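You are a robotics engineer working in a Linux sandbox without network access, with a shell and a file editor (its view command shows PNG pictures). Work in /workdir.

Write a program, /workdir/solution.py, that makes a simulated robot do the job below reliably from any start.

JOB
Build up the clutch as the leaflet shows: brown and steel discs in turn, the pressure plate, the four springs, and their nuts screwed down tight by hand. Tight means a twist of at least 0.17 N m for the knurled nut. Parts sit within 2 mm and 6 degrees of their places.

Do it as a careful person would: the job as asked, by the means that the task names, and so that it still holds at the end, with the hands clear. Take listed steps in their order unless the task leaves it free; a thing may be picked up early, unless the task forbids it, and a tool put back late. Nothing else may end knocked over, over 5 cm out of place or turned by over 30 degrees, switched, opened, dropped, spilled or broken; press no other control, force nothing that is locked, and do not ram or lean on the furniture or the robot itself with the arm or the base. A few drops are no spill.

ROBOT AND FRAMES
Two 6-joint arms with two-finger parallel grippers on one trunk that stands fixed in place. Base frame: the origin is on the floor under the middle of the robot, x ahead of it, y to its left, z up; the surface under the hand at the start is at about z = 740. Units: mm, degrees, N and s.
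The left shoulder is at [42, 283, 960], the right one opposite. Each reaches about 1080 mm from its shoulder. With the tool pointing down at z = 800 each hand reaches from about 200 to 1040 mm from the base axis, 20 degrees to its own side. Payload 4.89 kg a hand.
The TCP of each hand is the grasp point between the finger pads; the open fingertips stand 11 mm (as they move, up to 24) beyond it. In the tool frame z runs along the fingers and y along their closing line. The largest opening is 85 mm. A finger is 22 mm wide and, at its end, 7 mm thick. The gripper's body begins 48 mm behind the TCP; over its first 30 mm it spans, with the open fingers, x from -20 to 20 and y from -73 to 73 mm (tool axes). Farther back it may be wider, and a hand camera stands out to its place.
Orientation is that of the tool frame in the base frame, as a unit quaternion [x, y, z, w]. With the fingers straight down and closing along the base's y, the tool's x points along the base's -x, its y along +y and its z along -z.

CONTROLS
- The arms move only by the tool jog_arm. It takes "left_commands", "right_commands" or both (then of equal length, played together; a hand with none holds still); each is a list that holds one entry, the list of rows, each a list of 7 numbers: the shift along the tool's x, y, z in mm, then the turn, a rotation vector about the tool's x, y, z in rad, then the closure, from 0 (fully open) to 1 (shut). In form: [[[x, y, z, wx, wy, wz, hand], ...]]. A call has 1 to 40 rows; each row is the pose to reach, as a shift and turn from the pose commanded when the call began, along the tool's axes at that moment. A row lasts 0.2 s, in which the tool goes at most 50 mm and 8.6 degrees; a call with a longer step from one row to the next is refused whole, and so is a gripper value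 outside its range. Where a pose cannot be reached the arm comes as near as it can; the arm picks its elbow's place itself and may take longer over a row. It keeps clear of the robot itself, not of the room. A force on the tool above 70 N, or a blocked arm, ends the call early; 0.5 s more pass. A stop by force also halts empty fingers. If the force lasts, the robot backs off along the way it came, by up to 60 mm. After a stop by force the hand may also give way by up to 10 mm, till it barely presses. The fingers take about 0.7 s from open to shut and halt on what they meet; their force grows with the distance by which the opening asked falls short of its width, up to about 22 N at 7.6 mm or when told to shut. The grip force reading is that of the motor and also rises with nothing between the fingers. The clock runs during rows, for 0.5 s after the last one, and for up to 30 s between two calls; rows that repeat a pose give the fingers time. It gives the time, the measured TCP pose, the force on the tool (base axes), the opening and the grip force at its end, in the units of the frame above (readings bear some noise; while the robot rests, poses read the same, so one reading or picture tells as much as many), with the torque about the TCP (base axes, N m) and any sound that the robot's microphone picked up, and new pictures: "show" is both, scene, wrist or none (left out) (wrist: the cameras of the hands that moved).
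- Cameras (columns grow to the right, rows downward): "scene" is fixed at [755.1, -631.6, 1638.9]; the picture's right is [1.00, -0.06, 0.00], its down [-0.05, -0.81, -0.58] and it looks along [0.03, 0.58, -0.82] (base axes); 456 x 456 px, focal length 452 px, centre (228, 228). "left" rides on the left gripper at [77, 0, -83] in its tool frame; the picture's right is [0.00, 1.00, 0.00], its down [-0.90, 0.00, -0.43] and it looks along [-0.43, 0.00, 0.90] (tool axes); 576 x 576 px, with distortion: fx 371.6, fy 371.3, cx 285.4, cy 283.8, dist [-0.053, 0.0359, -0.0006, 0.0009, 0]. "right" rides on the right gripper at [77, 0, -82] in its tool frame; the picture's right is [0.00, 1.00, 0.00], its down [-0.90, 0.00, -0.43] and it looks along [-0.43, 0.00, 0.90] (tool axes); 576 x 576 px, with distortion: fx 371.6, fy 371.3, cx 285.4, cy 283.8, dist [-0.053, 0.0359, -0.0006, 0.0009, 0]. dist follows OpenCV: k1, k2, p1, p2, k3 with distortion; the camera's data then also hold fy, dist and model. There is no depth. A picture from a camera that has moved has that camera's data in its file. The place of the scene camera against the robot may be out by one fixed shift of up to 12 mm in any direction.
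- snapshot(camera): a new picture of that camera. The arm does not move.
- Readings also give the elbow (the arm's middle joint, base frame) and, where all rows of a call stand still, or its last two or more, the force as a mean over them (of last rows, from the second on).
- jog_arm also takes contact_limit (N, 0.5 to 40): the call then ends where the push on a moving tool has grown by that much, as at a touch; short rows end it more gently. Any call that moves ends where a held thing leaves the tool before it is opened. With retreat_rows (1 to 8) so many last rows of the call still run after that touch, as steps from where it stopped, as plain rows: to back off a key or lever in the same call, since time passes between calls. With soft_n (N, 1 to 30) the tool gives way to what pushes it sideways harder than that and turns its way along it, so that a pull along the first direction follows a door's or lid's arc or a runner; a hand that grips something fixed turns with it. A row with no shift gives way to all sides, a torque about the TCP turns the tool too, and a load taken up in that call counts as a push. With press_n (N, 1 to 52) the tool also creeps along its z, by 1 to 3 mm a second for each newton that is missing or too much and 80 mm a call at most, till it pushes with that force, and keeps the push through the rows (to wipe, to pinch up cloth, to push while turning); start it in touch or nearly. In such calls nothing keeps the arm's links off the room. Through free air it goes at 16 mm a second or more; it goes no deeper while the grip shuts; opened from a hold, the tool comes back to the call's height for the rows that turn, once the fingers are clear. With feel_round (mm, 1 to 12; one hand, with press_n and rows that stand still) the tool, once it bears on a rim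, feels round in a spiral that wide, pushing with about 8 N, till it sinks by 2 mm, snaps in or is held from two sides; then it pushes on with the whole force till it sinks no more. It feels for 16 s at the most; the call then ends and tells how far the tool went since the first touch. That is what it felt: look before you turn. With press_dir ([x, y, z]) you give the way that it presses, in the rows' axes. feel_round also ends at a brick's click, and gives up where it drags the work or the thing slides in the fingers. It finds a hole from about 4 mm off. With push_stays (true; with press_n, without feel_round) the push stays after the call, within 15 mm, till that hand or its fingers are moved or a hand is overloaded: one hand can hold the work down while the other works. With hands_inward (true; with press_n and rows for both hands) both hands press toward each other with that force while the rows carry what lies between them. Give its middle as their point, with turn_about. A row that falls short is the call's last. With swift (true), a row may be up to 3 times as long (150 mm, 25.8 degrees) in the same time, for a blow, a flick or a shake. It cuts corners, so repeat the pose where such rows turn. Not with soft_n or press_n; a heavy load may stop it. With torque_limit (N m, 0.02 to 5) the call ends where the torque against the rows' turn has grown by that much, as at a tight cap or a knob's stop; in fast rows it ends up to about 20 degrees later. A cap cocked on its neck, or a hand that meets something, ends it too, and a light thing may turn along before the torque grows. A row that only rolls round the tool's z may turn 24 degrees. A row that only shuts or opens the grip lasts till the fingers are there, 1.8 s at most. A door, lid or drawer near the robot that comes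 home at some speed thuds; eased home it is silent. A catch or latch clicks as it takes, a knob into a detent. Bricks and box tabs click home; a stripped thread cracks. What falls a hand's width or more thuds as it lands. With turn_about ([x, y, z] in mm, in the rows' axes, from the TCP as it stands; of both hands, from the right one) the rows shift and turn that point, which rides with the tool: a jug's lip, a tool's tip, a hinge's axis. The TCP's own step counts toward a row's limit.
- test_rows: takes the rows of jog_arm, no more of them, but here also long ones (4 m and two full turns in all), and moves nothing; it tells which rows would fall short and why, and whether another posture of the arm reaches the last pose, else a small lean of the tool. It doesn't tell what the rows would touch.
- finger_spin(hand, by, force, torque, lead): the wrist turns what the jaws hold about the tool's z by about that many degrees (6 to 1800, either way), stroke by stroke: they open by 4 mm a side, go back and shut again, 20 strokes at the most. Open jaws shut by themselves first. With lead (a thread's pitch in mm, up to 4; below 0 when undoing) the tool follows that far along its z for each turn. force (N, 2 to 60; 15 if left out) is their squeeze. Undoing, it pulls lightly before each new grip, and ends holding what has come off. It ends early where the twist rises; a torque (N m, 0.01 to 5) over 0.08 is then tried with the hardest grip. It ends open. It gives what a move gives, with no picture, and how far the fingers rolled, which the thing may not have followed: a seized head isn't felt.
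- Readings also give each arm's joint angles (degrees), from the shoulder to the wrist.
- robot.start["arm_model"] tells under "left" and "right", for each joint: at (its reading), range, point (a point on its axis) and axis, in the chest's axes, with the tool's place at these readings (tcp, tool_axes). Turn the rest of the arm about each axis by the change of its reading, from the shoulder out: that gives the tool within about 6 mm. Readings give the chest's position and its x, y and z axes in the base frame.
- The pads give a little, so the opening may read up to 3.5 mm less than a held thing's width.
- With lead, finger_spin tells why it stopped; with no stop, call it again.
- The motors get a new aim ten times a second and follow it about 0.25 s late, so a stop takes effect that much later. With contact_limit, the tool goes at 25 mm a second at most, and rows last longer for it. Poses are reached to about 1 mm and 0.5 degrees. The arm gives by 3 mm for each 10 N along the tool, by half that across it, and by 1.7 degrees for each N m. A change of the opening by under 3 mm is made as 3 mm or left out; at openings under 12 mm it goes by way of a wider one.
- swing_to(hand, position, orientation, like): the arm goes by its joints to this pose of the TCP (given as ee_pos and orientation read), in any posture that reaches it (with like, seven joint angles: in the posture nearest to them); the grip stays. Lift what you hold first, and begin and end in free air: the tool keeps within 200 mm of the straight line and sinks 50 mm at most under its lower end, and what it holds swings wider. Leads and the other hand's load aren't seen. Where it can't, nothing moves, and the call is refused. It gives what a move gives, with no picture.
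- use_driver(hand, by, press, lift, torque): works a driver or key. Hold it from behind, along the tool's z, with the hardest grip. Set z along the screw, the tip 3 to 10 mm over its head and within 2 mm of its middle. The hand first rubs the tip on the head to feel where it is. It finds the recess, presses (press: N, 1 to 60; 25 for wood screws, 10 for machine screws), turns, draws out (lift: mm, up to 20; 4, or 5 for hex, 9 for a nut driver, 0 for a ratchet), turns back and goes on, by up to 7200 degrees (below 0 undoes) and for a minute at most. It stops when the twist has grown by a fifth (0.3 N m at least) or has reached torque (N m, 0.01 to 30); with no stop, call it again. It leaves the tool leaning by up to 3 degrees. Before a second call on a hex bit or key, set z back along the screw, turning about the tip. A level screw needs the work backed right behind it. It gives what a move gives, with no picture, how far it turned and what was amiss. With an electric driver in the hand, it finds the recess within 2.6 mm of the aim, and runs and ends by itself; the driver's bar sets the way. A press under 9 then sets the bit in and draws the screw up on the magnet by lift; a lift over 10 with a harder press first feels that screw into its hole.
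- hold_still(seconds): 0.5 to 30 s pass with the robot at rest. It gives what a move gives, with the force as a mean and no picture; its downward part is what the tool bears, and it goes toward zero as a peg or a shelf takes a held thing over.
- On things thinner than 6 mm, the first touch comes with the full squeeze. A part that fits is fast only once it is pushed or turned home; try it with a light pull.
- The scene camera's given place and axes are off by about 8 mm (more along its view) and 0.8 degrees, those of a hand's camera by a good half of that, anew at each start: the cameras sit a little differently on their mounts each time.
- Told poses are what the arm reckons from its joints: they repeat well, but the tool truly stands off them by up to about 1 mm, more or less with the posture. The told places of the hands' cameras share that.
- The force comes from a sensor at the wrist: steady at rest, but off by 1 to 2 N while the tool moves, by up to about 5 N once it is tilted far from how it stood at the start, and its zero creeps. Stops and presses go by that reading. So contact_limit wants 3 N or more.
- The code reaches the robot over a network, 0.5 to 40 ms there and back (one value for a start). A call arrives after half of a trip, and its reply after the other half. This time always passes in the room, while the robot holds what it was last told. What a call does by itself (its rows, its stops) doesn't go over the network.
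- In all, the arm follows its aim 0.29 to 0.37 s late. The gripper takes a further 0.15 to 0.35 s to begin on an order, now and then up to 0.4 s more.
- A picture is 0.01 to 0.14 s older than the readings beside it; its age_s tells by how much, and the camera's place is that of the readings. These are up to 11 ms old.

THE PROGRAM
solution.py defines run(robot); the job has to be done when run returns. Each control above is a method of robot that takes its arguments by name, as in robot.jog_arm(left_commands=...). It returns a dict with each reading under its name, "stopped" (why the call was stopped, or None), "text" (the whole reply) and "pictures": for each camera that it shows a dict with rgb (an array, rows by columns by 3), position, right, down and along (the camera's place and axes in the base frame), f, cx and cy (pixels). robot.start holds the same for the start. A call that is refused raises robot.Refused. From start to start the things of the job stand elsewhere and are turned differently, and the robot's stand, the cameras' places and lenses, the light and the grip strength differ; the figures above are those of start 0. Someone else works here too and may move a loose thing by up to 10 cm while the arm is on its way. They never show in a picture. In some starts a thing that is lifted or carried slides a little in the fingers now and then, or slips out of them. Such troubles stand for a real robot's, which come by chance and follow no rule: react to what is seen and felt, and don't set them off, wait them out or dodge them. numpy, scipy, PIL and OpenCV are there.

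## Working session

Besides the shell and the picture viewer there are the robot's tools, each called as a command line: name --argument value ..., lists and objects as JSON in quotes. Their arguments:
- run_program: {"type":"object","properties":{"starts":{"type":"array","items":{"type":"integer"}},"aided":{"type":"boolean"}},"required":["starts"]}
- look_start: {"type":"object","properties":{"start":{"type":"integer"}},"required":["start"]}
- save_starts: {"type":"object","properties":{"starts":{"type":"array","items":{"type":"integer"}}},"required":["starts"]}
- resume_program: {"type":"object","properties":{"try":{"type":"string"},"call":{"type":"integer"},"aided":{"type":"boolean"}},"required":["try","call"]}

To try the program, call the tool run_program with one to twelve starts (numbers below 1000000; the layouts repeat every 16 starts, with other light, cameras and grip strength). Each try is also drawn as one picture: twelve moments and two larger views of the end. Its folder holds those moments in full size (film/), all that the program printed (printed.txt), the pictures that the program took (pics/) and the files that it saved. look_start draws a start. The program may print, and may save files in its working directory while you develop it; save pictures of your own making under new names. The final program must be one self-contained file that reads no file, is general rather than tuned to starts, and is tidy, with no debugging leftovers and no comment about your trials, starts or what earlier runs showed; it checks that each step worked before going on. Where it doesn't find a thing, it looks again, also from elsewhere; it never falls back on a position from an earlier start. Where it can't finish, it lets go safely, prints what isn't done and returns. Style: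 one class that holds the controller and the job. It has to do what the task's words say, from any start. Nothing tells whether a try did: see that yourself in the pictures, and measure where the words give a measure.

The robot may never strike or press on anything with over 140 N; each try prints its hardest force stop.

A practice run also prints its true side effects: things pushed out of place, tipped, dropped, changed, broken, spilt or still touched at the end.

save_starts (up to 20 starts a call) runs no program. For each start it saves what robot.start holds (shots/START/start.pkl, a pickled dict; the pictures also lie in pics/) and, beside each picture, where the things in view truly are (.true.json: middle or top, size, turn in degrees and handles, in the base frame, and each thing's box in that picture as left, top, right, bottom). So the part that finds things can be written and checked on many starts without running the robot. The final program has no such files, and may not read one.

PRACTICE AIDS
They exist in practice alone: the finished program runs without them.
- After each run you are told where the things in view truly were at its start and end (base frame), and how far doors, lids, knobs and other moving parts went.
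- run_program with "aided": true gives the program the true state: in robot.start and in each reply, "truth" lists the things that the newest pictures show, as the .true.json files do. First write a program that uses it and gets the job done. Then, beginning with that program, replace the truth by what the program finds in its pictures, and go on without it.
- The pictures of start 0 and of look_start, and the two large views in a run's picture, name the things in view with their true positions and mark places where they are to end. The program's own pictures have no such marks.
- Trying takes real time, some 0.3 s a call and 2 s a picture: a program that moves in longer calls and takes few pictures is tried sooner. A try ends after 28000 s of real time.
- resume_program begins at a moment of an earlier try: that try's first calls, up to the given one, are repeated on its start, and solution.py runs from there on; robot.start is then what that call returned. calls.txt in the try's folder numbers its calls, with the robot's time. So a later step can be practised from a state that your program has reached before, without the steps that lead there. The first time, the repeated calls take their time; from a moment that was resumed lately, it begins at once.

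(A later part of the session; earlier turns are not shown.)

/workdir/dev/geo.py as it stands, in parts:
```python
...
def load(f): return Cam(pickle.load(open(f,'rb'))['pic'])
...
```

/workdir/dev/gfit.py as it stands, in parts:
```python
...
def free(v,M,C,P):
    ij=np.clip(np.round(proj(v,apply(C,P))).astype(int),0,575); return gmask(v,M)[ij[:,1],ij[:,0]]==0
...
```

View /workdir/view/a.png

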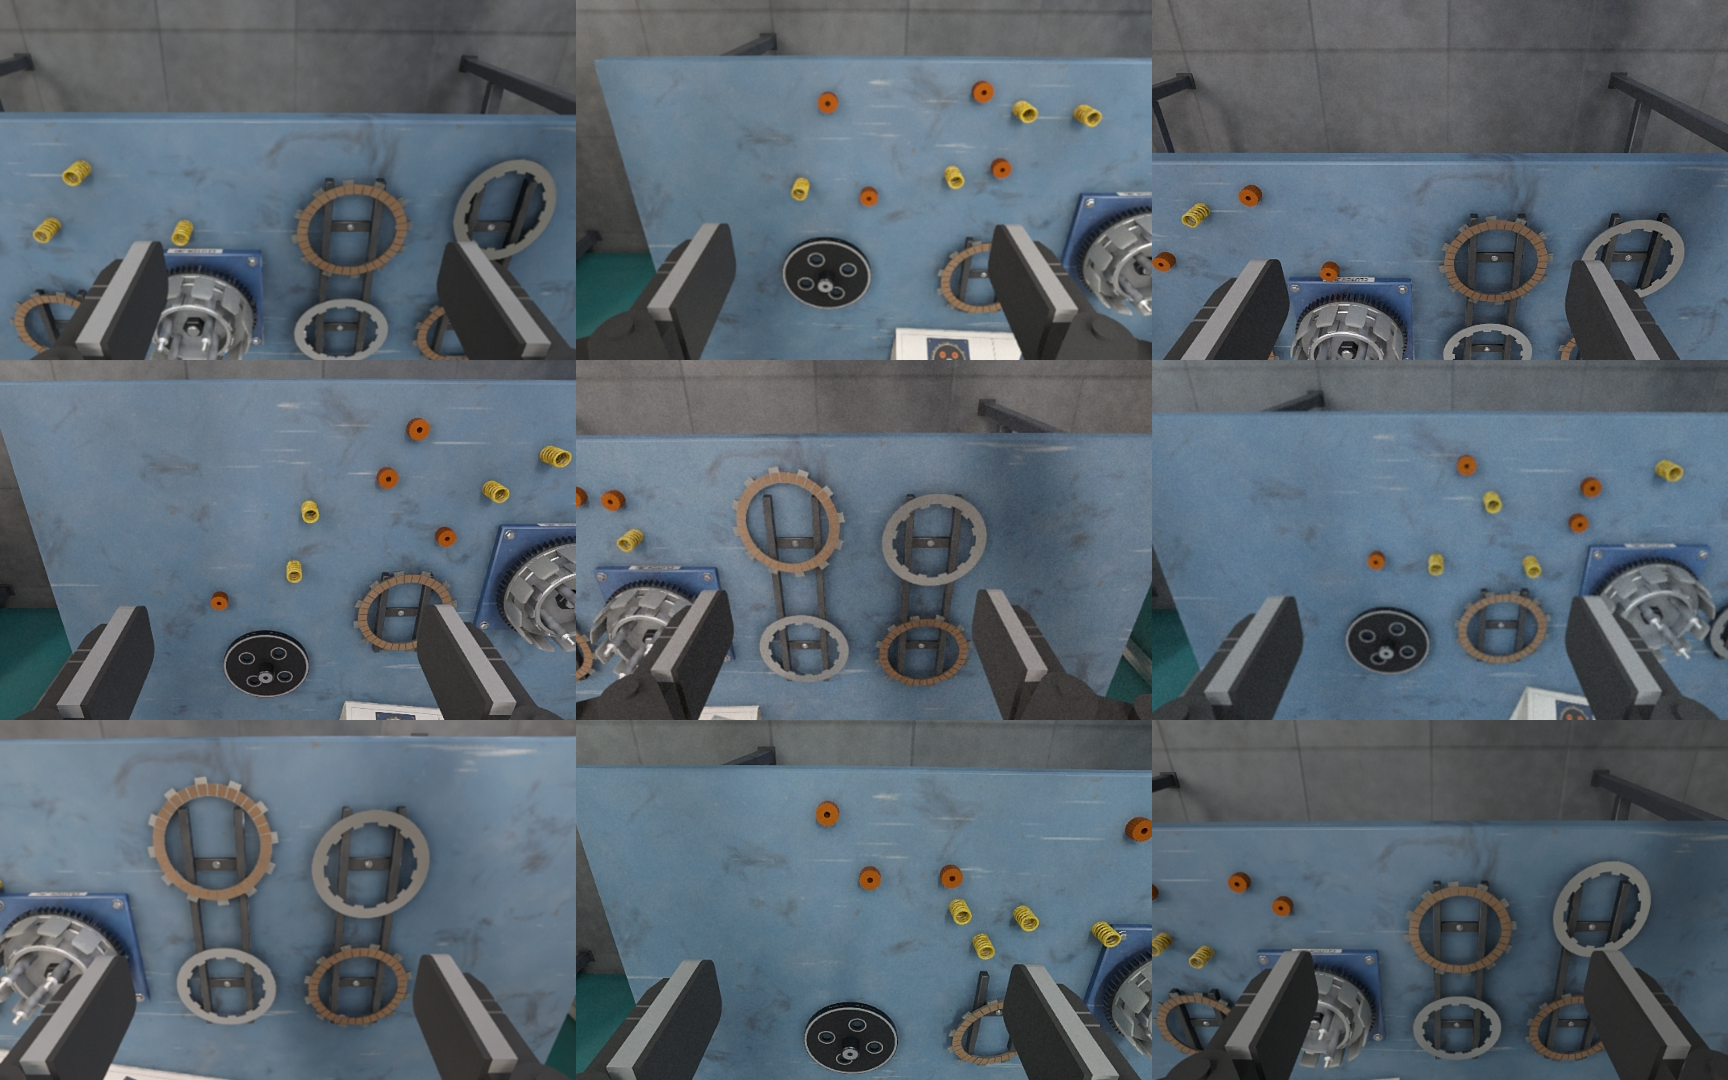

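```bash
mkdir -p /workdir/src; cd /workdir/src; cat > a_geometry.py <<'E'
"""Builds up the race clutch: five discs, the pressure plate, four springs and four nuts.

The left hand assembles; the right hand brings what the left cannot reach to a free place on the bench.
Lengths are in mm and angles in degrees. Poses are 4 x 4 matrices. A part's frame lies in the middle of
its underside, and the jig's frame on the bench under the middle of the basket, with z up.
"""
from types import SimpleNamespace

import cv2
import numpy as np
from numpy.linalg import inv, norm
from scipy.ndimage import gaussian_filter1d
from scipy.spatial.transform import Rotation

HANDS = ("left", "right")
DISCS = ("brown", "steel")
SMALL = ("spring", "nut")
STACK = ("brown", "steel", "brown", "steel", "brown")

# The parts: outer radius, height, width between the pads, and turns that leave them looking the same.
RADIUS = {"brown": 73.5, "steel": 67.0, "plate": 66.5, "spring": 10.0, "nut": 12.0}
HEIGHT = {"brown": 3.0, "steel": 2.0, "plate": 30.0, "spring": 28.0, "nut": 13.0}
WIDTH = {"brown": 20.9, "steel": 17.1, "plate": 24.0, "spring": 20.0, "nut": 24.0}
WALL_MIDDLE = {"brown": 63.05, "steel": 58.45}
PLATE_FACE = 10.0

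# The jig: heights over the bench, and the four posts.
RAIL_TOP, FLANGE, HUB_TOP, BASKET_TOP, POST_TOP, STUD_TOP = 12.0, 46.0, 64.0, 70.0, 94.0, 109.0
POSTS = 24.75 * np.array([[1, -1], [1, 1], [-1, -1], [-1, 1]])

# The map of the bench: x and y of its first cell, its number of cells and their size.
MAP_ORIGIN, MAP_SHAPE, CELL = np.array([440.0, -640.0]), (330, 700), 2.0

# Mixes of red, green and blue that are higher on the inner side of an edge than on its outer side.
ANY, LIGHT, DARK = np.zeros(3), np.ones(3) / 3, -np.ones(3) / 3
NOT_BENCH, COLOURED = np.array([1.3, 0.0, -0.7]), np.array([0.6, 0.0, -0.6])

DOWN = np.diag([-1.0, 1.0, -1.0])


# ---------------------------------------------------------------- geometry

def turn(axis, angle):
    return Rotation.from_euler(axis, angle, degrees=True).as_matrix()


def frame(rotation=None, position=(0, 0, 0)):
    pose = np.eye(4)
    pose[:3, 3] = position
    if rotation is not None:
        pose[:3, :3] = rotation
    return pose


def apply(pose, points):
    return np.asarray(points, float) @ pose[:3, :3].T + pose[:3, 3]


def nudged(pose, change):
    """The pose after a shift and a rotation vector (rad) in its own axes."""
    return pose @ frame(cv2.Rodrigues(np.array(change[3:6], float))[0], change[:3])


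def raised(pose, height):
    return frame(None, (0, 0, height)) @ pose


def wrap(angle, period=360.0):
    return (angle + period / 2) % period - period / 2


def yaw_of(pose):
    return np.degrees(np.arctan2(pose[1, 0], pose[0, 0]))


def tilt_of(pose):
    return np.degrees(np.arccos(min(1.0, abs(pose[2, 2]))))


def apart(first, second):
    return norm(first[:3, 3] - second[:3, 3])


def angle_between(first, second):
    return np.degrees(Rotation.from_matrix(first[:3, :3].T @ second[:3, :3]).magnitude())


def tool_frame(position, yaw=0.0, lean=0.0):
    """The tool pointing down, leaning about its closing line so that the fingers point away from the camera."""
    return frame(turn("z", yaw) @ turn("y", -lean) @ DOWN, position)


def fingertip(opening):
    """How far the fingertips stand beyond the TCP."""
    return np.sqrt(57.05 ** 2 - (opening / 2 - 5) ** 2) - 32.3


def box(xs, ys, zs):
    return np.array([(x, y, z) for x in xs for y in ys for z in zs], float)


def gripper_blocks(opening):
    """The corners of convex blocks that enclose the fingers and their links, in the tool frame."""
    half, tip = opening / 2, fingertip(opening)
    blocks = [box((-11, 11), (half, half + 7), (tip, tip - 38)),
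              box((-8, 8), (half, half + 14), (tip - 10, tip - 38)),
              np.vstack([box((-14, 14), (half + 3, half + 21), (tip - 36,)), box((-20, 20), (4, 22), (-60,))]),
              np.vstack([box((-14, 14), (half + 3, half + 36), (tip - 44,)), box((-14, 14), (20, 74), (-65,))])]
    return [block * (1, side, 1) for block in blocks for side in (-1, 1)]


def gripper_cloud(opening):
    """Points on the outside of the hand and its camera, in the tool frame."""
    half, tip = opening / 2, fingertip(opening)
    side = np.vstack([box(np.linspace(-11, 11, 5), (half, half + 7), (tip,)),
                      box((-11, 0, 11), (half, half + 7), (tip - 10, tip - 22)),
                      box((-8, 0, 8), (half + 14,), (tip - 10, tip - 22)),
                      box((-14, 0, 14), (half + 3, half + 21), (tip - 36,)),
                      box((-14, 0, 14), (half + 28, half + 36), (tip - 44,)),
                      box((-20, 0, 20), (0, 20, 40, 58, 73), (-48,)),
                      box((55, 77, 100), (0, 25), (-62,))])
    return np.vstack([side, side * (1, -1, 1)])


def clearance(points, obstacles):
    """The least gap between points and upright cylinders given as rows of x, y, radius and top."""
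    if not len(obstacles):
        return 100.0
    beside = norm(points[:, None, :2] - obstacles[:, :2], axis=2) - obstacles[:, 2]
    return np.maximum(beside, 2 * (points[:, None, 2] - obstacles[:, 3])).min()


# ---------------------------------------------------------------- outlines
# An outline is an array with a row for each point on an edge: place, direction and colour mix.
# Seen from above, the inner side of an edge lies to the left of its direction.

def edge(points, directions, mix):
    return np.hstack([points, directions, np.tile(mix, (len(points), 1))])


def arc(radius, z, count, mix=ANY, centre=(0, 0), span=(0, 360)):
    angle = np.radians(span[0] + (np.arange(count) + 0.5) / count * (span[1] - span[0]))
    cos, sin = np.cos(angle), np.sin(angle)
    return edge(np.c_[centre[0] + radius * cos, centre[1] + radius * sin, np.full(count, z)],
                np.c_[-sin, cos, np.zeros(count)], mix)


def line(start, end, count, mix=ANY):
    start, end = np.array(start, float), np.array(end, float)
    return edge(np.linspace(start, end, count), np.tile((end - start) / norm(end - start), (count, 1)), mix)


def around(count, *edges, first=0.0):
    rows = np.vstack(edges)
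    turns = [turn("z", first + 360 * i / count) for i in range(count)]
    return np.vstack([np.hstack([rows[:, :3] @ each.T, rows[:, 3:6] @ each.T, rows[:, 6:]]) for each in turns])


def pad_outline(opening):
    half, tip = opening / 2, fingertip(opening)
    one = np.vstack([line((11, half + 1.48, tip - 5), (11, half + 1.48, tip - 35), 12, DARK),
                     line((11, half + 6.6, tip - 14), (11, half + 6.6, tip - 33), 8, LIGHT),
                     line((-10.9, half, tip - 5), (-10.9, half, tip - 35), 12),
                     line((-7, half, tip), (7, half, tip), 8),
                     line((11, half + 2.2, tip - 37.4), (11, half + 5.5, tip - 37.4), 3)])
    return np.vstack([one, one * (1, -1, 1, -1, 1, -1, 1, 1, 1)])


def side_lines(radius, low, high, count, eye, mix, centre=(0, 0)):
    """The two lines along which an upright cylinder ends as seen from the eye."""
    towards = eye[:2] - centre
    if norm(towards) < 1.2 * radius:
        return np.zeros((0, 9))
    middle, half = np.arctan2(towards[1], towards[0]), np.arccos(radius / norm(towards))
    lines = []
    for angle, ends in ((middle + half, (low, high)), (middle - half, (high, low))):
        x, y = centre[0] + radius * np.cos(angle), centre[1] + radius * np.sin(angle)
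        lines.append(line((x, y, ends[0]), (x, y, ends[1]), count, mix))
    return np.vstack(lines)


def small_outline(kind, eye):
    """The silhouette of a spring or a nut, and the nut's hole."""
    radius, inset = (9.8, 0.7) if kind == "spring" else (11.8, 0.0)
    height = HEIGHT[kind]
    rows = [side_lines(radius, 2, height - 2, int(height / 2), eye, COLOURED)]
    for z, outward in ((inset, -1), (height - inset, 1)):
        rim = arc(radius, z, 36, COLOURED)
        wall_shows = (rim[:, :2] * (eye[:2] - rim[:, :2])).sum(1) > 0
        face_shows = (eye[2] - z) * outward > 0
        rim[:, 3:6] *= 1 if eye[2] > z else -1
        rows.append(rim[wall_shows != face_shows])
    if kind == "nut" and eye[2] > height + 30:
        rows.append(arc(3.2, height, 12, DARK))
    return np.vstack(rows)


def in_jig(points):
    """Which points of the jig's frame lie inside the basket, the hub or the posts."""
    x, y, z = points[..., 0], points[..., 1], points[..., 2]
    radius, angle = np.hypot(x, y), np.arctan2(y, x) % (np.pi / 6) - np.pi / 12
    out, across = radius * np.cos(angle), np.abs(radius * np.sin(angle))
    off_post = np.hypot(np.abs(x) - POSTS[0, 0], np.abs(y) - POSTS[0, 0])
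    return ((radius < 65) & (z < FLANGE - 0.5) | (radius < 74) & (z < 37) | (radius < 80) & (z < 24)
            | (radius > 44) & (radius < 49) & (z < HUB_TOP - 0.5)
            | (radius > 49) & (out < 52.7) & (across < 6.5) & (z < HUB_TOP - 1)
            | (out > 68.5) & (out < 73.7) & (across < 12) & (z < BASKET_TOP - 1)
            | (off_post < 6.3) & (z < POST_TOP - 1) | (off_post < 3.2) & (z < STUD_TOP) | (radius < 7.5) & (z < 58))


def in_sight(points, eye, inside):
    """Which points have nothing of a solid between themselves and the eye."""
    ways = (eye - points) / norm(eye - points, axis=1)[:, None]
    return ~inside(points[:, None] + ways[:, None] * np.arange(2.0, 110, 1.5)[:, None]).any(1)


JIG_EDGES = np.vstack([
    arc(65.5, FLANGE, 60), arc(43.8, HUB_TOP, 72), arc(7.85, 58.8, 16),
    around(12, arc(48.1, HUB_TOP, 2, span=(-6, 6)),
           line((68.7, 6.8, 54), (68.7, 6.8, 62), 3), line((68.7, -6.8, 54), (68.7, -6.8, 62), 3)),
    around(12, line((72.0, -6, BASKET_TOP), (72.0, 6, BASKET_TOP), 3),
           line((69.8, -6, BASKET_TOP), (69.8, 6, BASKET_TOP), 3), first=15),
    around(6, line((12.6, -5, 54.8), (12.6, 5, 54.8), 3)),
    around(4, arc(6.0, POST_TOP, 14, centre=POSTS[1]), arc(7.0, 11.2, 14, centre=(75, 75)),
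           line((85.2, -55, 10.0), (85.2, 55, 10.0), 10))])

PART_EDGES = {
    "brown": np.vstack([arc(53.75, 3, 72, -NOT_BENCH),
                        around(12, arc(66.95, 3, 3, NOT_BENCH, span=(8, 22)),
                               line((73.5, -4, 3), (73.5, 4, 3), 3, NOT_BENCH),
                               line((69, -6.3, 3), (72, -6.3, 3), 2, NOT_BENCH),
                               line((72, 6.3, 3), (69, 6.3, 3), 2, NOT_BENCH))]),
    "steel": np.vstack([arc(67.0, 2, 72, NOT_BENCH),
                        around(12, arc(53.5, 2, 3, -NOT_BENCH, span=(9, 21)),
                               line((49.9, -3.5, 2), (49.9, 3.5, 2), 3, -NOT_BENCH),
                               line((50.9, -5.85, 2), (51.9, -5.85, 2), 2, NOT_BENCH),
                               line((51.9, 5.85, 2), (50.9, 5.85, 2), 2, NOT_BENCH))]),
    "plate": np.vstack([arc(65.4, PLATE_FACE - 0.2, 60, LIGHT), arc(62.2, PLATE_FACE, 60, DARK),
                        around(4, arc(12.3, PLATE_FACE, 16, LIGHT, POSTS[1]), arc(10.55, PLATE_FACE, 16, DARK, POSTS[1])),
                        arc(10.5, 30.1, 24, LIGHT), arc(3.8, 30.1, 12, DARK)])}


def jig_outline(eye):
    posts = [side_lines(6.0, 72, 88, 4, eye, ANY, post) for post in POSTS]
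    return np.vstack([JIG_EDGES[in_sight(JIG_EDGES[:, :3], eye, in_jig)], *posts])


def part_outline(kind, eye):
    if kind in SMALL:
        return small_outline(kind, eye)
    rows = PART_EDGES[kind]
    if kind == "plate":
        return rows[in_sight(rows[:, :3], eye, lambda p: (norm(p[..., :2], axis=-1) < 12) & (p[..., 2] < 29.5))]
    return rows


E
cat > b_vision.py <<'E'
# ---------------------------------------------------------------- pictures

def camera_frame(picture):
    left, _, right = np.linalg.svd(np.array([picture["right"], picture["down"], picture["along"]]).T)
    return frame(left @ right, picture["position"])


def pixels(view, points):
    """Where points of the camera's frame show in the picture."""
    flat = points[..., :2] / np.maximum(points[..., 2:], 1.0)
    x, y = flat[..., 0], flat[..., 1]
    square = np.minimum(x * x + y * y, 1.5)
    k1, k2, p1, p2, k3 = view.dist
    gain = 1 + square * (k1 + square * (k2 + square * k3))
    return np.stack([x * gain + 2 * p1 * x * y + p2 * (square + 2 * x * x),
                     y * gain + 2 * p2 * x * y + p1 * (square + 2 * y * y)], -1) * view.focal + view.centre


def project(view, points):
    return pixels(view, apply(inv(view.camera), points))


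def unproject(view, pixel, z):
    """The point at height z that shows at this pixel."""
    matrix = np.array([[view.focal[0], 0, view.centre[0]], [0, view.focal[1], view.centre[1]], [0, 0, 1]])
    flat = cv2.undistortPoints(np.array(pixel, float).reshape(1, 1, 2), matrix, view.dist)[0, 0]
    way = view.camera[:3, :3] @ (*flat, 1)
    return view.camera[:3, 3] + way * (z - view.camera[2, 3]) / min(way[2], -1e-3)


def sample(layer, spots):
    spots = np.atleast_3d(spots).astype(np.float32) if spots.ndim == 3 else spots[None].astype(np.float32)
    return cv2.remap(layer, spots[..., 0], spots[..., 1], cv2.INTER_LINEAR)


def hull_mask(view, spots):
    mask = np.zeros(view.image.shape[:2], np.uint8)
    corners = cv2.convexHull(np.round(np.clip(spots, -2000, 2000) * 8).astype(np.int32))
    return cv2.fillConvexPoly(mask, corners, 1, shift=3)


def make_view(picture, tool, mount, opening):
    """A hand camera's picture, balanced on the grey gripper and sorted into colours."""
    view = SimpleNamespace(image=picture["rgb"].astype(np.float32), tool=tool, camera=tool @ mount, opening=opening,
                           focal=np.array([picture["f"], picture.get("fy", picture["f"])]),
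                           centre=np.array([picture["cx"], picture["cy"]]),
                           dist=np.array(picture.get("dist", np.zeros(5)), float))
    shapes = [pixels(view, apply(inv(mount), block)) for block in gripper_blocks(opening)]
    body = pixels(view, apply(inv(mount), box((-20, 28), (-40, 40), (-48, -65))))
    gripper = np.max([hull_mask(view, shape) for shape in shapes + [body]], axis=0)
    white = np.median(view.image[cv2.erode(gripper, np.ones((15, 15), np.uint8)) > 0], axis=0)
    view.image *= white.mean() / np.maximum(white, 1)
    view.free = 1 - cv2.dilate(gripper, np.ones((7, 7), np.uint8)).astype(np.float32)
    view.free[:3] = view.free[-3:] = view.free[:, :3] = view.free[:, -3:] = 0
    red, green, blue = np.log(cv2.GaussianBlur(view.image, (0, 0), 1.0) + 6).transpose(2, 0, 1)
    warm, light = red - blue, (red + green + blue) / 3
    bench = (warm < -0.14) & (view.free > 0)
    light -= np.median(light[bench] if bench.sum() > 5000 else light)
    colours = {"bench": bench & (light > -0.6),
               "dark": (light < -0.42) & (warm > -0.2) & (warm < 0.25),
               "steel": (light > -0.42) & (warm > -0.14) & (warm < 0.16),
               "brown": (warm > 0.16) & (warm < 0.9) & (red - green > 0.06),
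               "spring": (green - blue > 0.4) & (red - green < 0.3),
               "nut": (warm > 0.8) & (red - green > 0.38)}
    view.colour = {name: layer * view.free for name, layer in colours.items()}
    return view


def find_edges(view, spots, normals, mixes, reach):
    """How far along its normal an edge lies from each spot, and whether there is one."""
    steps = np.arange(-reach - 2, reach + 2.01, 0.5)
    across = spots[:, None] + steps[:, None] * normals[:, None]
    along = (normals[:, ::-1] * (1, -1))[:, None]
    profile = sum(sample(view.image, across + k * along) for k in (-1, 0, 1)) / 3
    slope = 2 * gaussian_filter1d(profile, 1.5, axis=1, order=1, mode="nearest")
    strength = np.where(mixes.any(1)[:, None], np.einsum("nsc,nc->ns", slope, mixes), np.sqrt((slope ** 2).mean(2)))
    inner, offsets = strength[:, 1:-1], steps[1:-1]
    peaks = (inner >= strength[:, :-2]) & (inner > strength[:, 2:]) & (inner > 2.5) & (np.abs(offsets) <= reach)
    merit = peaks * np.sqrt(np.abs(inner)) * np.exp(-(offsets / reach) ** 2)
    rows, best = np.arange(len(spots)), merit.argmax(1)
    before, top, after = (strength[rows, best + k] for k in range(3))
    return offsets[best] + 0.25 * (before - after) / np.minimum(before - 2 * top + after, -1e-6), peaks.any(1)


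def lay_over(view, rows, seen_at, masked=True):
    """The outline's rows that show in the picture, with their pixels and their normals there."""
    spots = pixels(view, apply(seen_at, rows[:, :3]))
    ways = pixels(view, apply(seen_at, rows[:, :3] + 0.5 * rows[:, 3:6])) - spots
    lengths = norm(ways, axis=1)
    shown = lengths > 0.15
    if masked and len(rows):
        shown &= sample(view.free, spots)[0] > 0.99
    return rows[shown], spots[shown], ways[shown, ::-1] * (1, -1) / lengths[shown, None]


def fit(terms, spread, reaches):
    """Finds the unknowns that lay outlines on the edges of pictures.

    A term is a view, a function from the eye to an outline, a function from the unknowns to the outline's
    pose before the camera, and whether the gripper may hide it. The unknowns are near zero, within their
    spread. Returns them, the share of the points that lie on an edge, and the number of points in view.
    """
    spread = np.maximum(np.array(spread, float), 1e-6)
    unknowns, share, count = np.zeros(len(spread)), 0.0, 0
    for reach in reaches:
        misses, slopes, count = [], [], 0
        for view, outline, seen_at, masked in terms:
            pose = seen_at(unknowns)
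            rows, spots, normals = lay_over(view, outline(inv(pose)[:3, 3]), pose, masked)
            count += len(rows)
            if len(rows):
                offsets, found = find_edges(view, spots, normals, rows[:, 6:], reach)
                moved = [pixels(view, apply(seen_at(unknowns + step), rows[found, :3])) - spots[found]
                         for step in 1e-4 * np.eye(len(spread))]
                slopes.append(1e4 * np.einsum("knc,nc->nk", moved, normals[found]))
                misses.append(offsets[found])
        if count < 8:
            return unknowns, 0.0, count
        misses, slopes, change = np.concatenate(misses), np.vstack(slopes), np.zeros(len(spread))
        for _ in range(6):
            weights = 1 / (1 + ((slopes @ change - misses) / (reach / 4)) ** 2)
            change = np.linalg.solve(slopes.T @ (slopes * weights[:, None]) + np.diag(spread ** -2),
                                     slopes.T @ (weights * misses) - unknowns / spread ** 2)
        unknowns = unknowns + change
        share = (np.abs(slopes @ change - misses) < 1.0).sum() / count
    return unknowns, share, count


def fit_pose(views, outline, guess, spread, reaches):
    """The pose near the guess at which an outline fits these views, and the share of it that fits."""
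    terms = [(view, outline, lambda x, back=inv(view.camera): back @ nudged(guess, x), True) for view in views]
    change, share, count = fit(terms, spread, reaches)
    return nudged(guess, change), share * min(1.0, count / 20)


def map_points(z):
    cells = np.stack(np.meshgrid(*map(np.arange, MAP_SHAPE), indexing="ij"), -1)
    return np.dstack([MAP_ORIGIN + CELL * cells, np.full(MAP_SHAPE, z)])


def ring_mean(layer, seen, inner, outer):
    """The mean of a map's seen cells in a ring about each cell, and the share of the ring that was seen."""
    cells = np.arange(-int(outer / CELL), int(outer / CELL) + 1) * CELL
    radius = np.hypot(*np.meshgrid(cells, cells))
    kernel = ((radius >= inner) & (radius <= outer)).astype(np.float32)
    total, share = (cv2.filter2D(each, -1, kernel / kernel.sum(), borderType=cv2.BORDER_CONSTANT)
                    for each in (layer, seen))
    return total / np.maximum(share, 0.05), share


def round_things(view, colour, z, body, voids, least):
    """The places at height z about which a colour fills one ring and is missing from others."""
    points = map_points(z)
    spots = project(view, points)
    layer, seen = sample(view.colour[colour], spots), sample(view.free, spots)
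    score, share = ring_mean(layer, seen, *body)
    for void in voids:
        score = score - ring_mean(layer, seen, *void)[0]
    score[share < 0.55] = 0
    places = []
    while score.max() > least:
        places.append(points[np.unravel_index(score.argmax(), MAP_SHAPE)])
        score[norm(points - places[-1], axis=2) < 55] = 0
    return places


def best_yaw(view, kind, pose):
    """The pose turned about its axis so that tabs, teeth or holes lie where the picture shows them."""
    period, radii, z = {"brown": (30, (69.5, 71, 72), 3), "steel": (30, (50.7, 51.5, 52.3), 2),
                        "plate": (90, (24, 33, 35, 37, 46), PLATE_FACE)}[kind]
    points = np.array([arc(radius, z, 360)[:, :3] for radius in radii])
    spots = project(view, apply(pose, points))
    seen = sample(view.free, spots) > 0.99
    value = sample(view.image, spots) @ (LIGHT if kind == "plate" else NOT_BENCH)
    if not seen.any():
        return pose
    value = np.clip(value, *np.percentile(value[seen], (10, 90)))
    wave = ((value - value[seen].mean()) * seen) @ np.exp(2j * np.pi * (np.arange(360) + 0.5) / period)
    return pose @ frame(turn("z", np.angle(wave.sum()) * period / (2 * np.pi) - (45 if kind == "plate" else 0)))


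def fit_large(view, kind, guess, leeway=10.0):
    """The pose of a disc or the plate that lies within the leeway of the guess, turned any way."""
    rims = {"brown": np.vstack([arc(53.75, 3, 60, -NOT_BENCH), arc(66.95, 3, 60, NOT_BENCH)]),
            "steel": np.vstack([arc(52.0, 2, 60, -NOT_BENCH), arc(67.0, 2, 90, NOT_BENCH)]),
            "plate": PART_EDGES["plate"][:120]}[kind]
    scale = view.focal[0] / apart(view.camera, guess)
    reaches = np.maximum(3, scale * leeway * np.array([1, 0.8, 0.6, 0.45, 0.3]))
    pose, _ = fit_pose([view], lambda eye: rims, guess, (10, 10, 2, 0.04, 0.04, 0), reaches)
    return fit_pose([view], lambda eye: part_outline(kind, eye), best_yaw(view, kind, pose),
                    (5, 5, 5, 0.1, 0.1, 0.1), (6, 5, 4, 3, 2, 2))


def find_large(view, kind, bench):
    """The poses of the discs of one kind, or of the plate, that lie on the bench or its rails."""
    if kind == "plate":
        places, z = round_things(view, "dark", bench + PLATE_FACE, (14, 58), [(72, 84)], 0.55), bench
    else:
        places, z = round_things(view, kind, bench + 11, (56, 65), [(36, 46), (78, 86)], 0.35), bench + 9
    fits = [fit_large(view, kind, frame(None, (*place[:2], z))) for place in places]
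    return [pose for pose, share in fits if share > 0.6 and abs(pose[2, 3] - z) < 25]


def small_hull(view, kind, pose):
    rims = np.vstack([arc(RADIUS[kind], z, 16)[:, :3] for z in (0, HEIGHT[kind])])
    return hull_mask(view, project(view, apply(pose, rims)))


def find_small(view, kind, floor):
    """The poses of the springs or nuts that stand or lie at the height of the floor."""
    layer = cv2.morphologyEx((view.colour[kind] > 0).astype(np.uint8), cv2.MORPH_CLOSE, np.ones((3, 3), np.uint8))
    radius, height = RADIUS[kind], HEIGHT[kind]
    poses = []
    for contour in cv2.findContours(layer, cv2.RETR_EXTERNAL, cv2.CHAIN_APPROX_NONE)[0]:
        if len(contour) < 20:
            continue
        blob = hull_mask(view, contour[:, 0])
        pixel = np.argwhere(blob).mean(0)[::-1]
        guesses = [frame(None, unproject(view, pixel, floor + height / 2) - (0, 0, height / 2))]
        guesses += [frame(turn("z", yaw) @ turn("y", 90), unproject(view, pixel, floor + radius))
                    @ frame(None, (0, 0, -height / 2)) for yaw in range(0, 180, 15)]
        hulls = [small_hull(view, kind, guess) * (view.free > 0) for guess in guesses]
        overlaps = np.array([(hull & blob).sum() / (hull | blob).sum() for hull in hulls])
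        if overlaps.max() < 0.55:
            continue
        fits = []
        for index, spread in ((0, (5, 5, 0.05, 0, 0, 0)), (1 + overlaps[1:].argmax(), (0.05, 5, 5, 0.2, 0, 0))):
            pose, _ = fit_pose([view], lambda eye: small_outline(kind, eye), guesses[index], spread, (6, 4, 3, 2))
            hull = small_hull(view, kind, pose) * (view.free > 0)
            fits.append(((hull & blob).sum() / (hull | blob).sum() + (0.04 if index == 0 else 0), index, pose))
        overlap, _, pose = max(fits, key=lambda each: each[:2])
        if overlap > 0.7:
            poses.append(pose)
    return poses


def find_mount(view, told):
    """Where the camera sits in the tool frame, from the open finger pads in its picture."""
    rows = pad_outline(view.opening)
    _, _, normals = lay_over(view, rows, inv(told), masked=False)
    grey = cv2.GaussianBlur(view.image.mean(2), (0, 0), 2.0)
    slopes = [cv2.Sobel(grey, -1, dx, 1 - dx) for dx in (1, 0)]
    steps = np.arange(-12, 12.1, 0.8)
    shifts = box(steps, steps, steps)
    spots = pixels(view, apply(inv(told), rows[:, :3]) - shifts[:, None])
    across = sum(sample(slope, spots) * normals[:, axis] for axis, slope in enumerate(slopes))
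    sign = rows[:, 6:].sum(1)
    merit = np.clip(np.where(sign == 0, np.abs(across), across * sign), -80, 80).sum(1)
    guess = told @ frame(None, shifts[merit.argmax()])
    change, share, _ = fit([(view, lambda eye: rows, lambda x: inv(nudged(guess, x)), False)],
                           (5, 5, 5, 0.02, 0.02, 0.02), (5, 4, 3, 2, 2))
    return nudged(guess, change), share


def find_jig(view, bench):
    """The places where the basket may stand, the likeliest first."""
    return [frame(None, (*place[:2], bench))
            for place in round_things(view, "steel", bench + 55, (18, 62), [(98, 112)], 0.4)]


def fit_jig(view, guess):
    """The jig's pose from a picture taken above it, given its place within two centimetres."""
    shifts = box(np.arange(-20, 20.1, 0.8), np.arange(-20, 20.1, 0.8), (0,))
    grey = cv2.GaussianBlur(view.image.mean(2), (0, 0), 1.0)
    merit = sum(weight * sample(grey, project(view, apply(guess, arc(radius, z, 24)[:, :3] + shifts[:, None]))).mean(1)
                for weight, radius, z in ((1, 5, 59), (-1.5, 10, 56), (0.5, 20, 50)))
    centred = guess @ frame(None, shifts[merit.argmax()])
    fits = [fit_pose([view], jig_outline, centred @ frame(turn("z", yaw)), (2, 2, 1, 0, 0, 0.05), (5, 3, 2))
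            for yaw in range(-45, 45, 5)]
    return fit_pose([view], jig_outline, max(fits, key=lambda each: each[1])[0], (2, 2, 2, 0, 0, 0.05), (4, 3, 2, 2))


E
cd /workdir; cat > dev/t_start.py <<'E'
import sys,pickle,json,time
exec(open('src/a_geometry.py').read()+open('src/b_vision.py').read())
NAME={'lined friction disc':'brown','plain steel disc':'steel','pressure plate':'plate','coil spring':'spring','knurled nut':'nut'}
for i in map(int,sys.argv[1:]):
    s=pickle.load(open(f'shots/{i}/start.pkl','rb'))
    for h in HANDS:
        t0=time.time()
        pic=s['pictures'][h]; tool=frame(Rotation.from_quat(s[h+'_orientation']).as_matrix(),s[h+'_ee_pos']); told=inv(tool)@camera_frame(pic)
        v=make_view(pic,tool,told,s[h+'_opening']); M,sh=find_mount(v,told); d=inv(told)@M
        v=make_view(pic,tool,M,s[h+'_opening']); t1=time.time()
        T=json.load(open(f'shots/{i}/pics/000_{h}.true.json'))['things']; out=[]; miss=[]
        for k in RADIUS:
            F=find_small(v,k,740) if k in SMALL else find_large(v,k,740)
            tt=[t for t in T if NAME.get(t['name'])==k]; used=set()
            for p in F:
                c=apply(p,(0,0,HEIGHT[k]/2)); ds=[norm(c-t['centre']) for t in tt]
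                if not ds or min(ds)>15: out.append(f'FALSE {k} {c.round()}'); continue
                j=int(np.argmin(ds)); used.add(j); t=tt[j]; per={'plate':90}.get(k,30)
                bad=ds[j]>4 or abs(tilt_of(p)-t['tilt'])>3 or (k not in SMALL and abs(wrap(yaw_of(p)-t['yaw'],per))>2)
                out.append(f"{k[:2]}{ds[j]:.0f}"+(f"!({(c-t['centre']).round()} t{tilt_of(p):.0f}/{t['tilt']} y{wrap(yaw_of(p)-t['yaw'],per):.0f})" if bad else ''))
            for j,t in enumerate(tt):
                if j not in used:
                    fr=sample(v.free,project(v,arc(RADIUS[k]*.85,t['centre'][2],36,centre=t['centre'][:2])[:,:3])).mean()
                    if fr>.6: miss.append(f"{k}@{t['centre'][:2]} {fr:.1f}")
        print(i,h[0],f'{sh:.2f}',d[:3,3].round(1),np.degrees(Rotation.from_matrix(d[:3,:3]).as_rotvec()).round(1),' '.join(out),'MISS' if miss else '',*miss,[p[:2,3].astype(int).tolist() for p in find_jig(v,740)],f'{t1-t0:.1f}+{time.time()-t1:.1f}s')
E
python3 dev/t_start.py 0 1 2 3 4 5 6 7 8 9 10 11 12 13 14 15
```

```text
0 l 0.44 [ 4.7  4.1 12.8] [-0.5 -0.3 -0. ] br6!([ 3. -2. -5.] t9/9 y-0) st4!([ 1. -1. -4.] t0/0 y0) st5!([ 2. -1. -5.] t0/0 y0) sp2 nu2 nu2 nu9!([1. 6. 6.] t90/0 y-8) MISS spring@[742.0, -59.0] 0.6 [[826, 104], [488, 40], [460, 442], [484, 320], [490, -16], [488, 96], [836, 290], [488, 162], [494, 398], [486, 264], [882, 102]] 0.9+0.9s
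0 r 0.26 [ 2.5  2.3 -7.2] [ 0.5 -0.6 -0.4] br14!([-13.  -3.  -2.] t8/6 y1) pl11!([-8. -1. -8.] t1/0 y-1) sp12!([-12.  -1.  -0.] t0/0 y12) sp12!([-11.  -4.  -0.] t0/0 y7) sp10!([-9. -5. -0.] t0/0 y-8) sp10!([-9. -4. -0.] t0/0 y7) nu15!([-13.  -3.   6.] t90/0 y1) FALSE nut [718.   7. 752.] nu11!([-10.  -0.   6.] t90/0 y-4) nu10!([-7. -3.  6.] t90/0 y14) MISS nut@[729.0, 17.0] 1.0 [[808, 76], [500, -62], [500, -472], [500, -6], [498, -528], [500, -118], [500, -286], [500, -416], [500, -346], [498, -230], [500, -174]] 0.6+1.1s
1 l 0.31 [ 0.2  1.7 -2.7] [-0.4  0.5 -0.1] br5!([-2.  3. -4.] t1/0 y0) st6!([-2.  2. -5.] t0/0 y0) st5!([-2.  3. -4.] t1/0 y0) sp4!([ 1.  1. -4.] t90/0 y7) sp3 nu4!([-1.  4.  1.] t0/0 y3) nu11!([-5.  8.  6.] t90/0 y-14)  [[860, 72], [490, 502], [804, 66], [524, 30], [520, 310], [714, 400], [520, -26], [876, 250]] 0.9+0.9s
1 r 0.27 [ 4.1 -4.1 -2. ] [-0.2 -0.3  0.5] br3 pl4!([-3.  1. -3.] t0/0 y1) sp5!([-4.  3. -0.] t0/0 y0) sp4 sp3 sp3 nu10!([-8.  2.  6.] t90/0 y-12) nu12!([-9.  5.  6.] t90/0 y-7) nu11!([-6.  6.  6.] t90/0 y-6) nu8!([-5.  1.  6.] t90/0 y14)  [[502, -466], [522, -26], [520, -268], [522, -82], [452, -442]] 0.7+0.9s
2 l 0.41 [-11.7   2.3  -3.8] [ 0.   0.8 -0.2] br9!([-1. -3.  8.] t1/0 y0) sp9!([ 4. -8.  0.] t0/0 y-7) sp8!([ 3. -8.  0.] t0/0 y-8) MISS steel@[680.0, 481.0] 0.7 [[612, 156], [602, 374], [734, 394], [624, 102]] 0.8+0.8s
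2 r 0.44 [ 5.3  7.6 -1.6] [-0.4 -0.2  0. ] br6!([-0.  1. -6.] t1/0 y0) pl5!([-4.  3. -0.] t2/0 y-1) sp4!([-3.  3. -0.] t0/0 y6) sp1 sp1 sp0 nu10!([-6.  4.  6.] t90/0 y3) nu8!([-5.  1.  6.] t90/0 y-9) nu7!([-3.  1.  6.] t90/0 y3) nu7!([-2.  1.  6.] t90/0 y8)  [[490, -432], [490, 32], [802, 114], [488, -488], [490, -250], [488, -24], [490, -100], [490, -194], [478, 86]] 0.6+1.0s
3 l 0.43 [-0.2  5.7  7.5] [-0.  -0.  -0.1] br6!([ 2. -2. -5.] t0/0 y0) st6!([ 2. -2. -5.] t0/0 y0) st6!([ 2. -2. -5.] t0/0 y0) sp1 sp3 nu9!([-3.  6.  6.] t90/0 y-1)  [[824, 50], [492, -30], [490, 218], [466, 366], [486, 314], [494, 26], [492, 102], [492, 162], [492, -86], [838, 236]] 0.9+0.8s
3 r 0.31 [-0.1 -5.  -6.8] [-0.3 -0.2  0.1] br4 pl5!([-2. -4.  3.] t1/0 y2) sp3 sp2 sp2 sp2 nu8!([-5. -2.  6.] t90/0 y3) nu8!([-4. -3.  6.] t90/0 y7) nu7!([-4. -1.  6.] t90/0 y13) nu7!([-3. -2.  6.] t90/0 y1)  [[828, 44], [1002, -204], [492, -524], [492, -126], [494, -70], [492, -330], [490, -580], [776, 26], [494, -182], [494, -238], [488, -386], [486, -468], [840, -10]] 0.6+0.9s
4 l 0.41 [0.4 4.5 2.5] [-0.2  0.3  0.9] br7!([ 4. -4. -3.] t0/0 y-1) st8!([ 7. -3. -3.] t0/0 y-1) st8!([ 4. -7. -3.] t0/0 y-1) sp4!([-4. -0. -0.] t0/0 y6) nu6!([-6. -0.  1.] t0/0 y14) nu9!([-7.  2.  6.] t90/0 y-1) nu12!([-9.  6.  6.] t90/0 y5) nu7!([-3. -0.  6.] t90/0 y-12)  [[874, 146], [510, 506], [524, 26], [466, 472], [538, 310], [894, 328], [930, 144], [518, 450]] 0.8+0.9s
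4 r 0.33 [-5.4 -6.2 -1.9] [ 0.  -0.  -0.3] br6!([-4. -3. -4.] t0/0 y1) pl5!([-0. -3. -4.] t0/0 y1) sp9!([-6. -7. -0.] t0/0 y-7) sp7!([-5. -6. -0.] t0/0 y6) sp5!([-3. -4. -0.] t0/0 y13) sp5!([-3. -4. -0.] t0/0 y-14) nu11!([-8. -5.  6.] t90/0 y14) nu14!([ -8. -10.   6.] t90/0 y-12) nu12!([-8. -6.  6.] t90/0 y-2)  [[540, -414], [544, -90], [542, -146], [538, -358], [540, -34], [542, -244], [542, -300]] 0.7+1.0s
5 l 0.37 [-2.1  0.3 -1.3] [ 0.3 -0.2 -0.2] br10!([-4. -8. -6.] t1/0 y0) st11!([-4. -7. -6.] t1/0 y0) FALSE steel [749. 412. 752.] sp7!([-4. -5. -0.] t0/0 y-15) nu12!([-10.   0.   6.] t90/0 y3)  [[858, 62], [484, 420], [804, 50], [518, 218], [534, 396], [520, 14], [520, -42], [870, 234], [520, 70]] 0.8+0.9s
5 r 0.40 [  0.4 -10.7   4.4] [0.4 0.  0.6] br4!([-4.  2. -1.] t1/0 y-1) pl9!([-9.  2. -0.] t1/0 y-1) sp6!([-5.  3.  0.] t0/0 y3) sp10!([-9.  2. -0.] t0/0 y-12) sp8!([-7.  4. -0.] t0/0 y4) sp10!([-5.  8. -0.] t0/0 y15) nu10!([-8.  2.  6.] t90/0 y-3) nu11!([-9.  3.  6.] t90/0 y-14) nu13!([-10.   4.   6.] t90/0 y9) nu12!([-9.  4.  6.] t90/0 y5)  [[876, 42], [528, -520], [536, -168], [1092, -152], [894, -10], [1046, -118], [532, -576]] 0.7+0.9s
6 l 0.40 [-0.5  1.8  6.9] [-0.1  0.3  0.5] br7!([ 6. -3. -3.] t0/0 y0) st6!([ 5. -3. -1.] t0/0 y0) st7!([ 6. -3. -3.] t0/0 y0) sp6!([ 6. -1. -0.] t0/0 y14) sp6!([ 6. -1. -0.] t0/0 y6) nu7!([3. 3. 6.] t90/0 y-9) nu8!([5. 4. 6.] t90/0 y-8)  [[832, 100], [494, 494], [500, 72], [992, 246], [490, 438], [500, 308], [502, 16], [776, 100], [500, 236], [498, 364], [500, 162], [690, 446], [878, 68]] 0.8+0.9s
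6 r 0.41 [-7.3  7.4  8. ] [ 0.2  0.4 -0.4] br15!([  4.  -3. -14.] t1/0 y1) pl13!([  4.  -0. -12.] t2/0 y2) sp3 sp12!([  1. -12.  -0.] t0/0 y6) sp10!([ 3. -9. -0.] t0/0 y-8) nu11!([-9. -3.  6.] t90/0 y14) nu11!([-7.  5.  6.] t90/0 y-11) FALSE nut [717. -51. 752.] FALSE nut [659. -46. 752.] MISS spring@[768.0, -63.0] 1.0 nut@[660.0, -32.0] 1.0 [[498, -442], [496, -130], [498, -266], [486, -388], [500, -74], [498, -186]] 0.6+1.0s
7 l 0.33 [ -5.5 -10.8   4.2] [-0.1 -0.3 -0.4] br11!([-7. -8.  2.] t0/0 y0) st9!([-6. -7.  3.] t0/0 y0) st8!([-5. -6. -0.] t1/0 y1) sp13!([  1. -13.  -4.] t90/0 y5) nu9!([-2. -9.  0.] t0/0 y-1) nu10!([-2. -9.  0.] t0/0 y-9) nu10!([-6. -6.  6.] t90/0 y13)  [[874, 92], [1060, 258], [518, 36], [516, 266], [486, 462], [880, 282], [820, 80], [516, -20], [1092, 304], [718, 442], [518, 92]] 0.8+0.9s
7 r 0.35 [-4.4  4.9  7.2] [ 0.3  0.7 -0.8] br12!([-3. 11. -4.] t0/0 y1) pl11!([ 2. 11. -1.] t1/0 y2) sp11!([-2. 11. -0.] t0/0 y11) sp10!([-6.  8.  0.] t0/0 y13) sp7!([-4.  6. -0.] t0/0 y-5) sp7!([ 0.  7. -0.] t0/0 y-2) nu13!([-8.  8.  6.] t90/0 y2) nu12!([-5.  9.  6.] t90/0 y-10) nu11!([-9.  3.  6.] t90/0 y4)  [[520, -430], [516, -14], [528, -238]] 0.7+0.9s
8 l 0.35 [2.4 1.2 6.5] [ 0.3  0.5 -0.5] br11!([ 8. -1. -8.] t0/0 y1) br8!([ 4.  0. -7.] t0/0 y1) st10!([ 6. -1. -8.] t0/0 y1) st10!([ 7.  1. -7.] t0/0 y1) sp9!([8. 3. 0.] t0/0 y-3)  [[814, 52], [516, 142], [510, 452], [512, 286], [782, 6], [514, 198], [510, 396], [530, 88], [530, 504], [522, 342], [850, 256], [696, 406]] 0.9+0.9s
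8 r 0.42 [-2.1 -0.3  6.9] [0.6 0.4 0.2] br6!([ 4. -2. -3.] t0/0 y0) pl7!([ 5. -2. -3.] t0/0 y0) sp4 sp4!([ 4. -2. -0.] t0/0 y9) sp5!([ 3. -4. -0.] t0/0 y3) sp6!([ 4. -5. -0.] t0/0 y-3) nu6!([-1. -0.  6.] t90/0 y8) nu9!([-1. -6.  6.] t90/0 y11) nu8!([ 3. -4.  6.] t90/0 y-8) nu6!([ 4. -4.  0.] t0/0 y-7)  [[830, 40], [1076, -152], [510, -506], [512, -158], [848, -12], [518, -562], [510, -330], [510, -450], [500, -212], [510, -394], [494, -106], [518, -264], [1070, -208], [778, 22]] 0.7+1.1s
9 l 0.43 [-6.1  6.3 -1.4] [-0.1  0.3  0.5] br6!([ 3. -2. -4.] t0/0 y0) br5!([ 2. -2. -4.] t0/0 y0) st6!([ 3. -2. -5.] t0/0 y0) st6!([ 3. -2. -4.] t0/0 y0) sp2 sp1 sp3 sp3 nu7!([1. 3. 6.] t90/0 y-7)  [[880, 104], [528, 498], [536, 2], [832, 76], [832, 132], [898, 288]] 0.8+0.9s
9 r 0.36 [ 1.5 -5.5  5.3] [ 0.1 -0.5  0.2] pl8!([-6. -5.  2.] t0/0 y-1) sp2 sp2 sp1 sp3 nu6!([-6. -0.  0.] t0/0 y8) nu9!([-6. -1.  6.] t90/0 y-9) nu4 nu7!([-7.  1.  0.] t0/0 y6)  [[538, -456], [544, -168], [534, -400], [542, -276], [546, -112], [540, -334], [890, 50], [556, -508]] 0.6+1.0s
10 l 0.42 [-6.2  3.9  7.9] [ 0.  -0.1  0.2] br5!([ 3. -2. -4.] t0/0 y0) br6!([ 3. -2. -5.] t0/0 y-0) st6!([ 3. -2. -4.] t0/0 y-0) st5!([ 3. -2. -4.] t10/10 y0) sp2 sp3 nu7!([-2.  3.  6.] t90/0 y0) nu8!([-1.  5.  6.] t90/0 y-12)  [[880, 112], [526, 530], [890, 292], [534, 70], [824, 120]] 0.9+0.9s
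10 r 0.30 [-3.8 -1.6  7.3] [-0.1 -0.  -0.3] br7!([-2. -6. -3.] t0/0 y0) pl6!([-2. -5. -0.] t1/0 y-1) sp7!([-3. -6. -0.] t0/0 y12) sp6!([-3. -6. -0.] t0/0 y-5) sp8!([-3. -7. -0.] t0/0 y-12) sp7!([-3. -6. -0.] t0/0 y-14) nu9!([-5. -5.  6.] t90/0 y10) nu13!([ -6. -10.   6.] t90/0 y1) nu11!([-6. -7.  6.] t90/0 y-6) nu13!([-6. -9.  6.] t90/0 y1)  [[1082, -126], [514, -470], [1066, -10], [528, -56], [532, 8], [1078, -64], [530, -248], [1084, 42]] 0.6+1.1s
11 l 0.45 [ 0.2  2.6 -6.7] [0.2 0.1 0. ] br6!([ 2. -1. -6.] t0/0 y0) br7!([ 4. -2. -5.] t9/9 y0) st6!([ 3. -1. -5.] t0/0 y0) st7!([ 3. -0. -6.] t0/0 y0) sp3 nu9!([1. 6. 6.] t90/0 y-3)  [[852, 154], [536, 652], [546, 228], [894, 358], [818, 110], [546, 172], [730, 518]] 0.8+0.8s
11 r 0.31 [ 0.5 -3.3  0.9] [-0.   0.2  0.7] br8!([-7. -4.  1.] t0/0 y-1) pl9!([-7. -4. -0.] t1/0 y-0) sp9!([-8. -2. -0.] t0/0 y10) sp8!([-7. -2. -0.] t0/0 y8) sp3 sp7!([-6. -1. -0.] t0/0 y-10) nu14!([-13.  -1.   6.] t90/0 y-2) nu8!([-5. -2.  6.] t90/0 y7) nu9!([-7. -1.  6.] t90/0 y-4) nu10!([-8.  1.  6.] t90/0 y-1)  [[1066, -72], [512, -354], [1062, 46], [542, 60], [528, -26], [1070, -10], [1068, 102], [526, -170]] 0.6+0.8s
12 l 0.35 [-6.6 -3.   5.9] [-0.1  0.4 -0.2] br4!([-0. -4. -2.] t0/0 y1) br4 st5!([-2. -4. -2.] t0/0 y0) st3 sp3 nu6!([-2.  2.  6.] t90/0 y0)  [[844, 78], [484, 52], [1018, 264], [478, 306], [1016, 162], [484, -4], [480, 482], [1016, 106], [834, 246], [482, 240], [482, 184], [482, 116], [448, 434]] 0.8+0.9s
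12 r 0.42 [ 0.1  8.7 -0.9] [0.3 0.1 0.1] br5!([ 1. -3. -5.] t0/0 y0) pl7!([ 5. -1. -6.] t0/0 y0) sp4 sp2 sp5!([ 2. -4. -0.] t0/0 y5) sp6!([ 1. -6. -0.] t0/0 y13) nu7!([-1. -3.  6.] t90/0 y-7) nu12!([ -1. -10.   6.] t90/0 y-6) nu8!([ 2. -5.  6.] t90/0 y7) nu4  [[834, 26], [510, -160], [512, -456], [834, -30], [778, 26], [510, -288], [510, -220], [512, -346], [528, -510], [500, -402], [508, -104]] 0.6+1.0s
13 l 0.35 [-7.4  8.8 10.9] [-0.1 -0.2  0.1] FALSE brown [774. 241. 750.] sp14!([14. -2. -0.] t0/0 y12) nu13!([12. -3.  1.] t0/0 y-4) MISS brown@[758.0, 247.0] 1.0 brown@[1011.0, 425.0] 0.7 steel@[758.0, 425.0] 1.0 steel@[936.0, 247.0] 1.0 [[708, 92], [690, 144], [922, 116], [696, 38], [674, 322]] 0.8+0.7s
13 r 0.41 [-1.   0.8  6.5] [ 0.1  0.3 -0. ] br6!([ 3. -3. -5.] t0/0 y0) pl5!([ 3. -2. -3.] t1/0 y2) sp4!([ 1. -4. -0.] t0/0 y9) sp3 sp4!([ 2. -4. -0.] t0/0 y-6) sp6!([ 3. -5. -0.] t0/0 y12) nu6!([-2. -0.  6.] t90/0 y14) nu9!([-1. -6.  6.] t90/0 y10) nu9!([ 0. -6.  6.] t90/0 y7) nu7!([ 2. -4.  6.] t90/0 y3)  [[856, 26], [1082, -74], [550, -90], [550, -466], [874, 78], [550, -278], [1026, -66]] 0.5+0.9s
14 l 0.35 [ -6.7  -3.1 -11.8] [ 0.1 -0.   0.2] br6!([-2. -5.  1.] t0/0 y0) br5!([ 2. -4. -3.] t0/0 y-0) st5!([-1. -5. -0.] t0/0 y0) st6!([-2. -5.  2.] t0/0 y-0) sp6!([-1. -6. -0.] t0/0 y3) sp6!([-1. -6. -0.] t0/0 y-4) nu7!([-4. -1.  6.] t90/0 y12) nu7!([-4. -2.  6.] t90/0 y0)  [[870, 62], [506, 506], [526, -14], [526, 314], [728, 402], [524, -70], [890, 240], [456, 480], [526, 42]] 0.8+0.9s
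14 r 0.48 [3.4 2.3 6.4] [-0.   0.1 -0.3] br7!([ 4. -4. -3.] t0/0 y-1) pl7!([ 5. -4. -3.] t0/0 y2) sp3 sp4!([ 2. -3. -0.] t0/0 y3) sp6!([ 3. -5. -0.] t0/0 y-4) nu7!([-1. -4.  6.] t90/0 y11) nu7!([-0. -3.  6.] t90/0 y-2) nu8!([ 1. -6.  6.] t90/0 y5) nu6!([ 1. -2.  6.] t90/0 y12)  [[510, -424], [530, 16], [878, 10], [530, 72], [530, -234]] 0.7+1.0s
15 l 0.38 [-0.8  0.3  8.4] [-0.2  0.1  0.2] br7!([-2. -7. -2.] t0/0 y-0) br6!([-1. -6. -1.] t6/6 y0) st7!([-1. -6. -1.] t0/0 y-0) st7!([-2. -7. -1.] t0/0 y-0)  [[834, 196], [1060, 330], [502, 644], [504, 304], [782, 178], [1092, 376], [794, 234], [848, 400], [514, 698], [1048, 276], [504, 558], [504, 490], [1036, 380], [516, 250], [502, 360], [504, 432], [690, 558]] 0.9+0.8s
15 r 0.31 [ 7.2 11.  13.3] [-0.2  0.2 -0.6] FALSE plate [ 987. -174.  750.] sp13!([11.  7. -0.] t0/0 y8) sp13!([12.  5. -0.] t0/0 y8) sp10!([10.  1. -0.] t0/0 y2) sp12!([11.  3. -0.] t0/0 y-14) nu9!([7. 0. 6.] t90/0 y7) nu10!([8. 2. 6.] t90/0 y-6) FALSE nut [ 656. -219.  746.] nu13!([12. -2.  6.] t90/0 y-4) MISS plate@[972.0, -181.0] 1.0 nut@[642.0, -224.0] 1.0 [[1010, -234], [656, -390], [962, -28]] 0.6+0.9s
```

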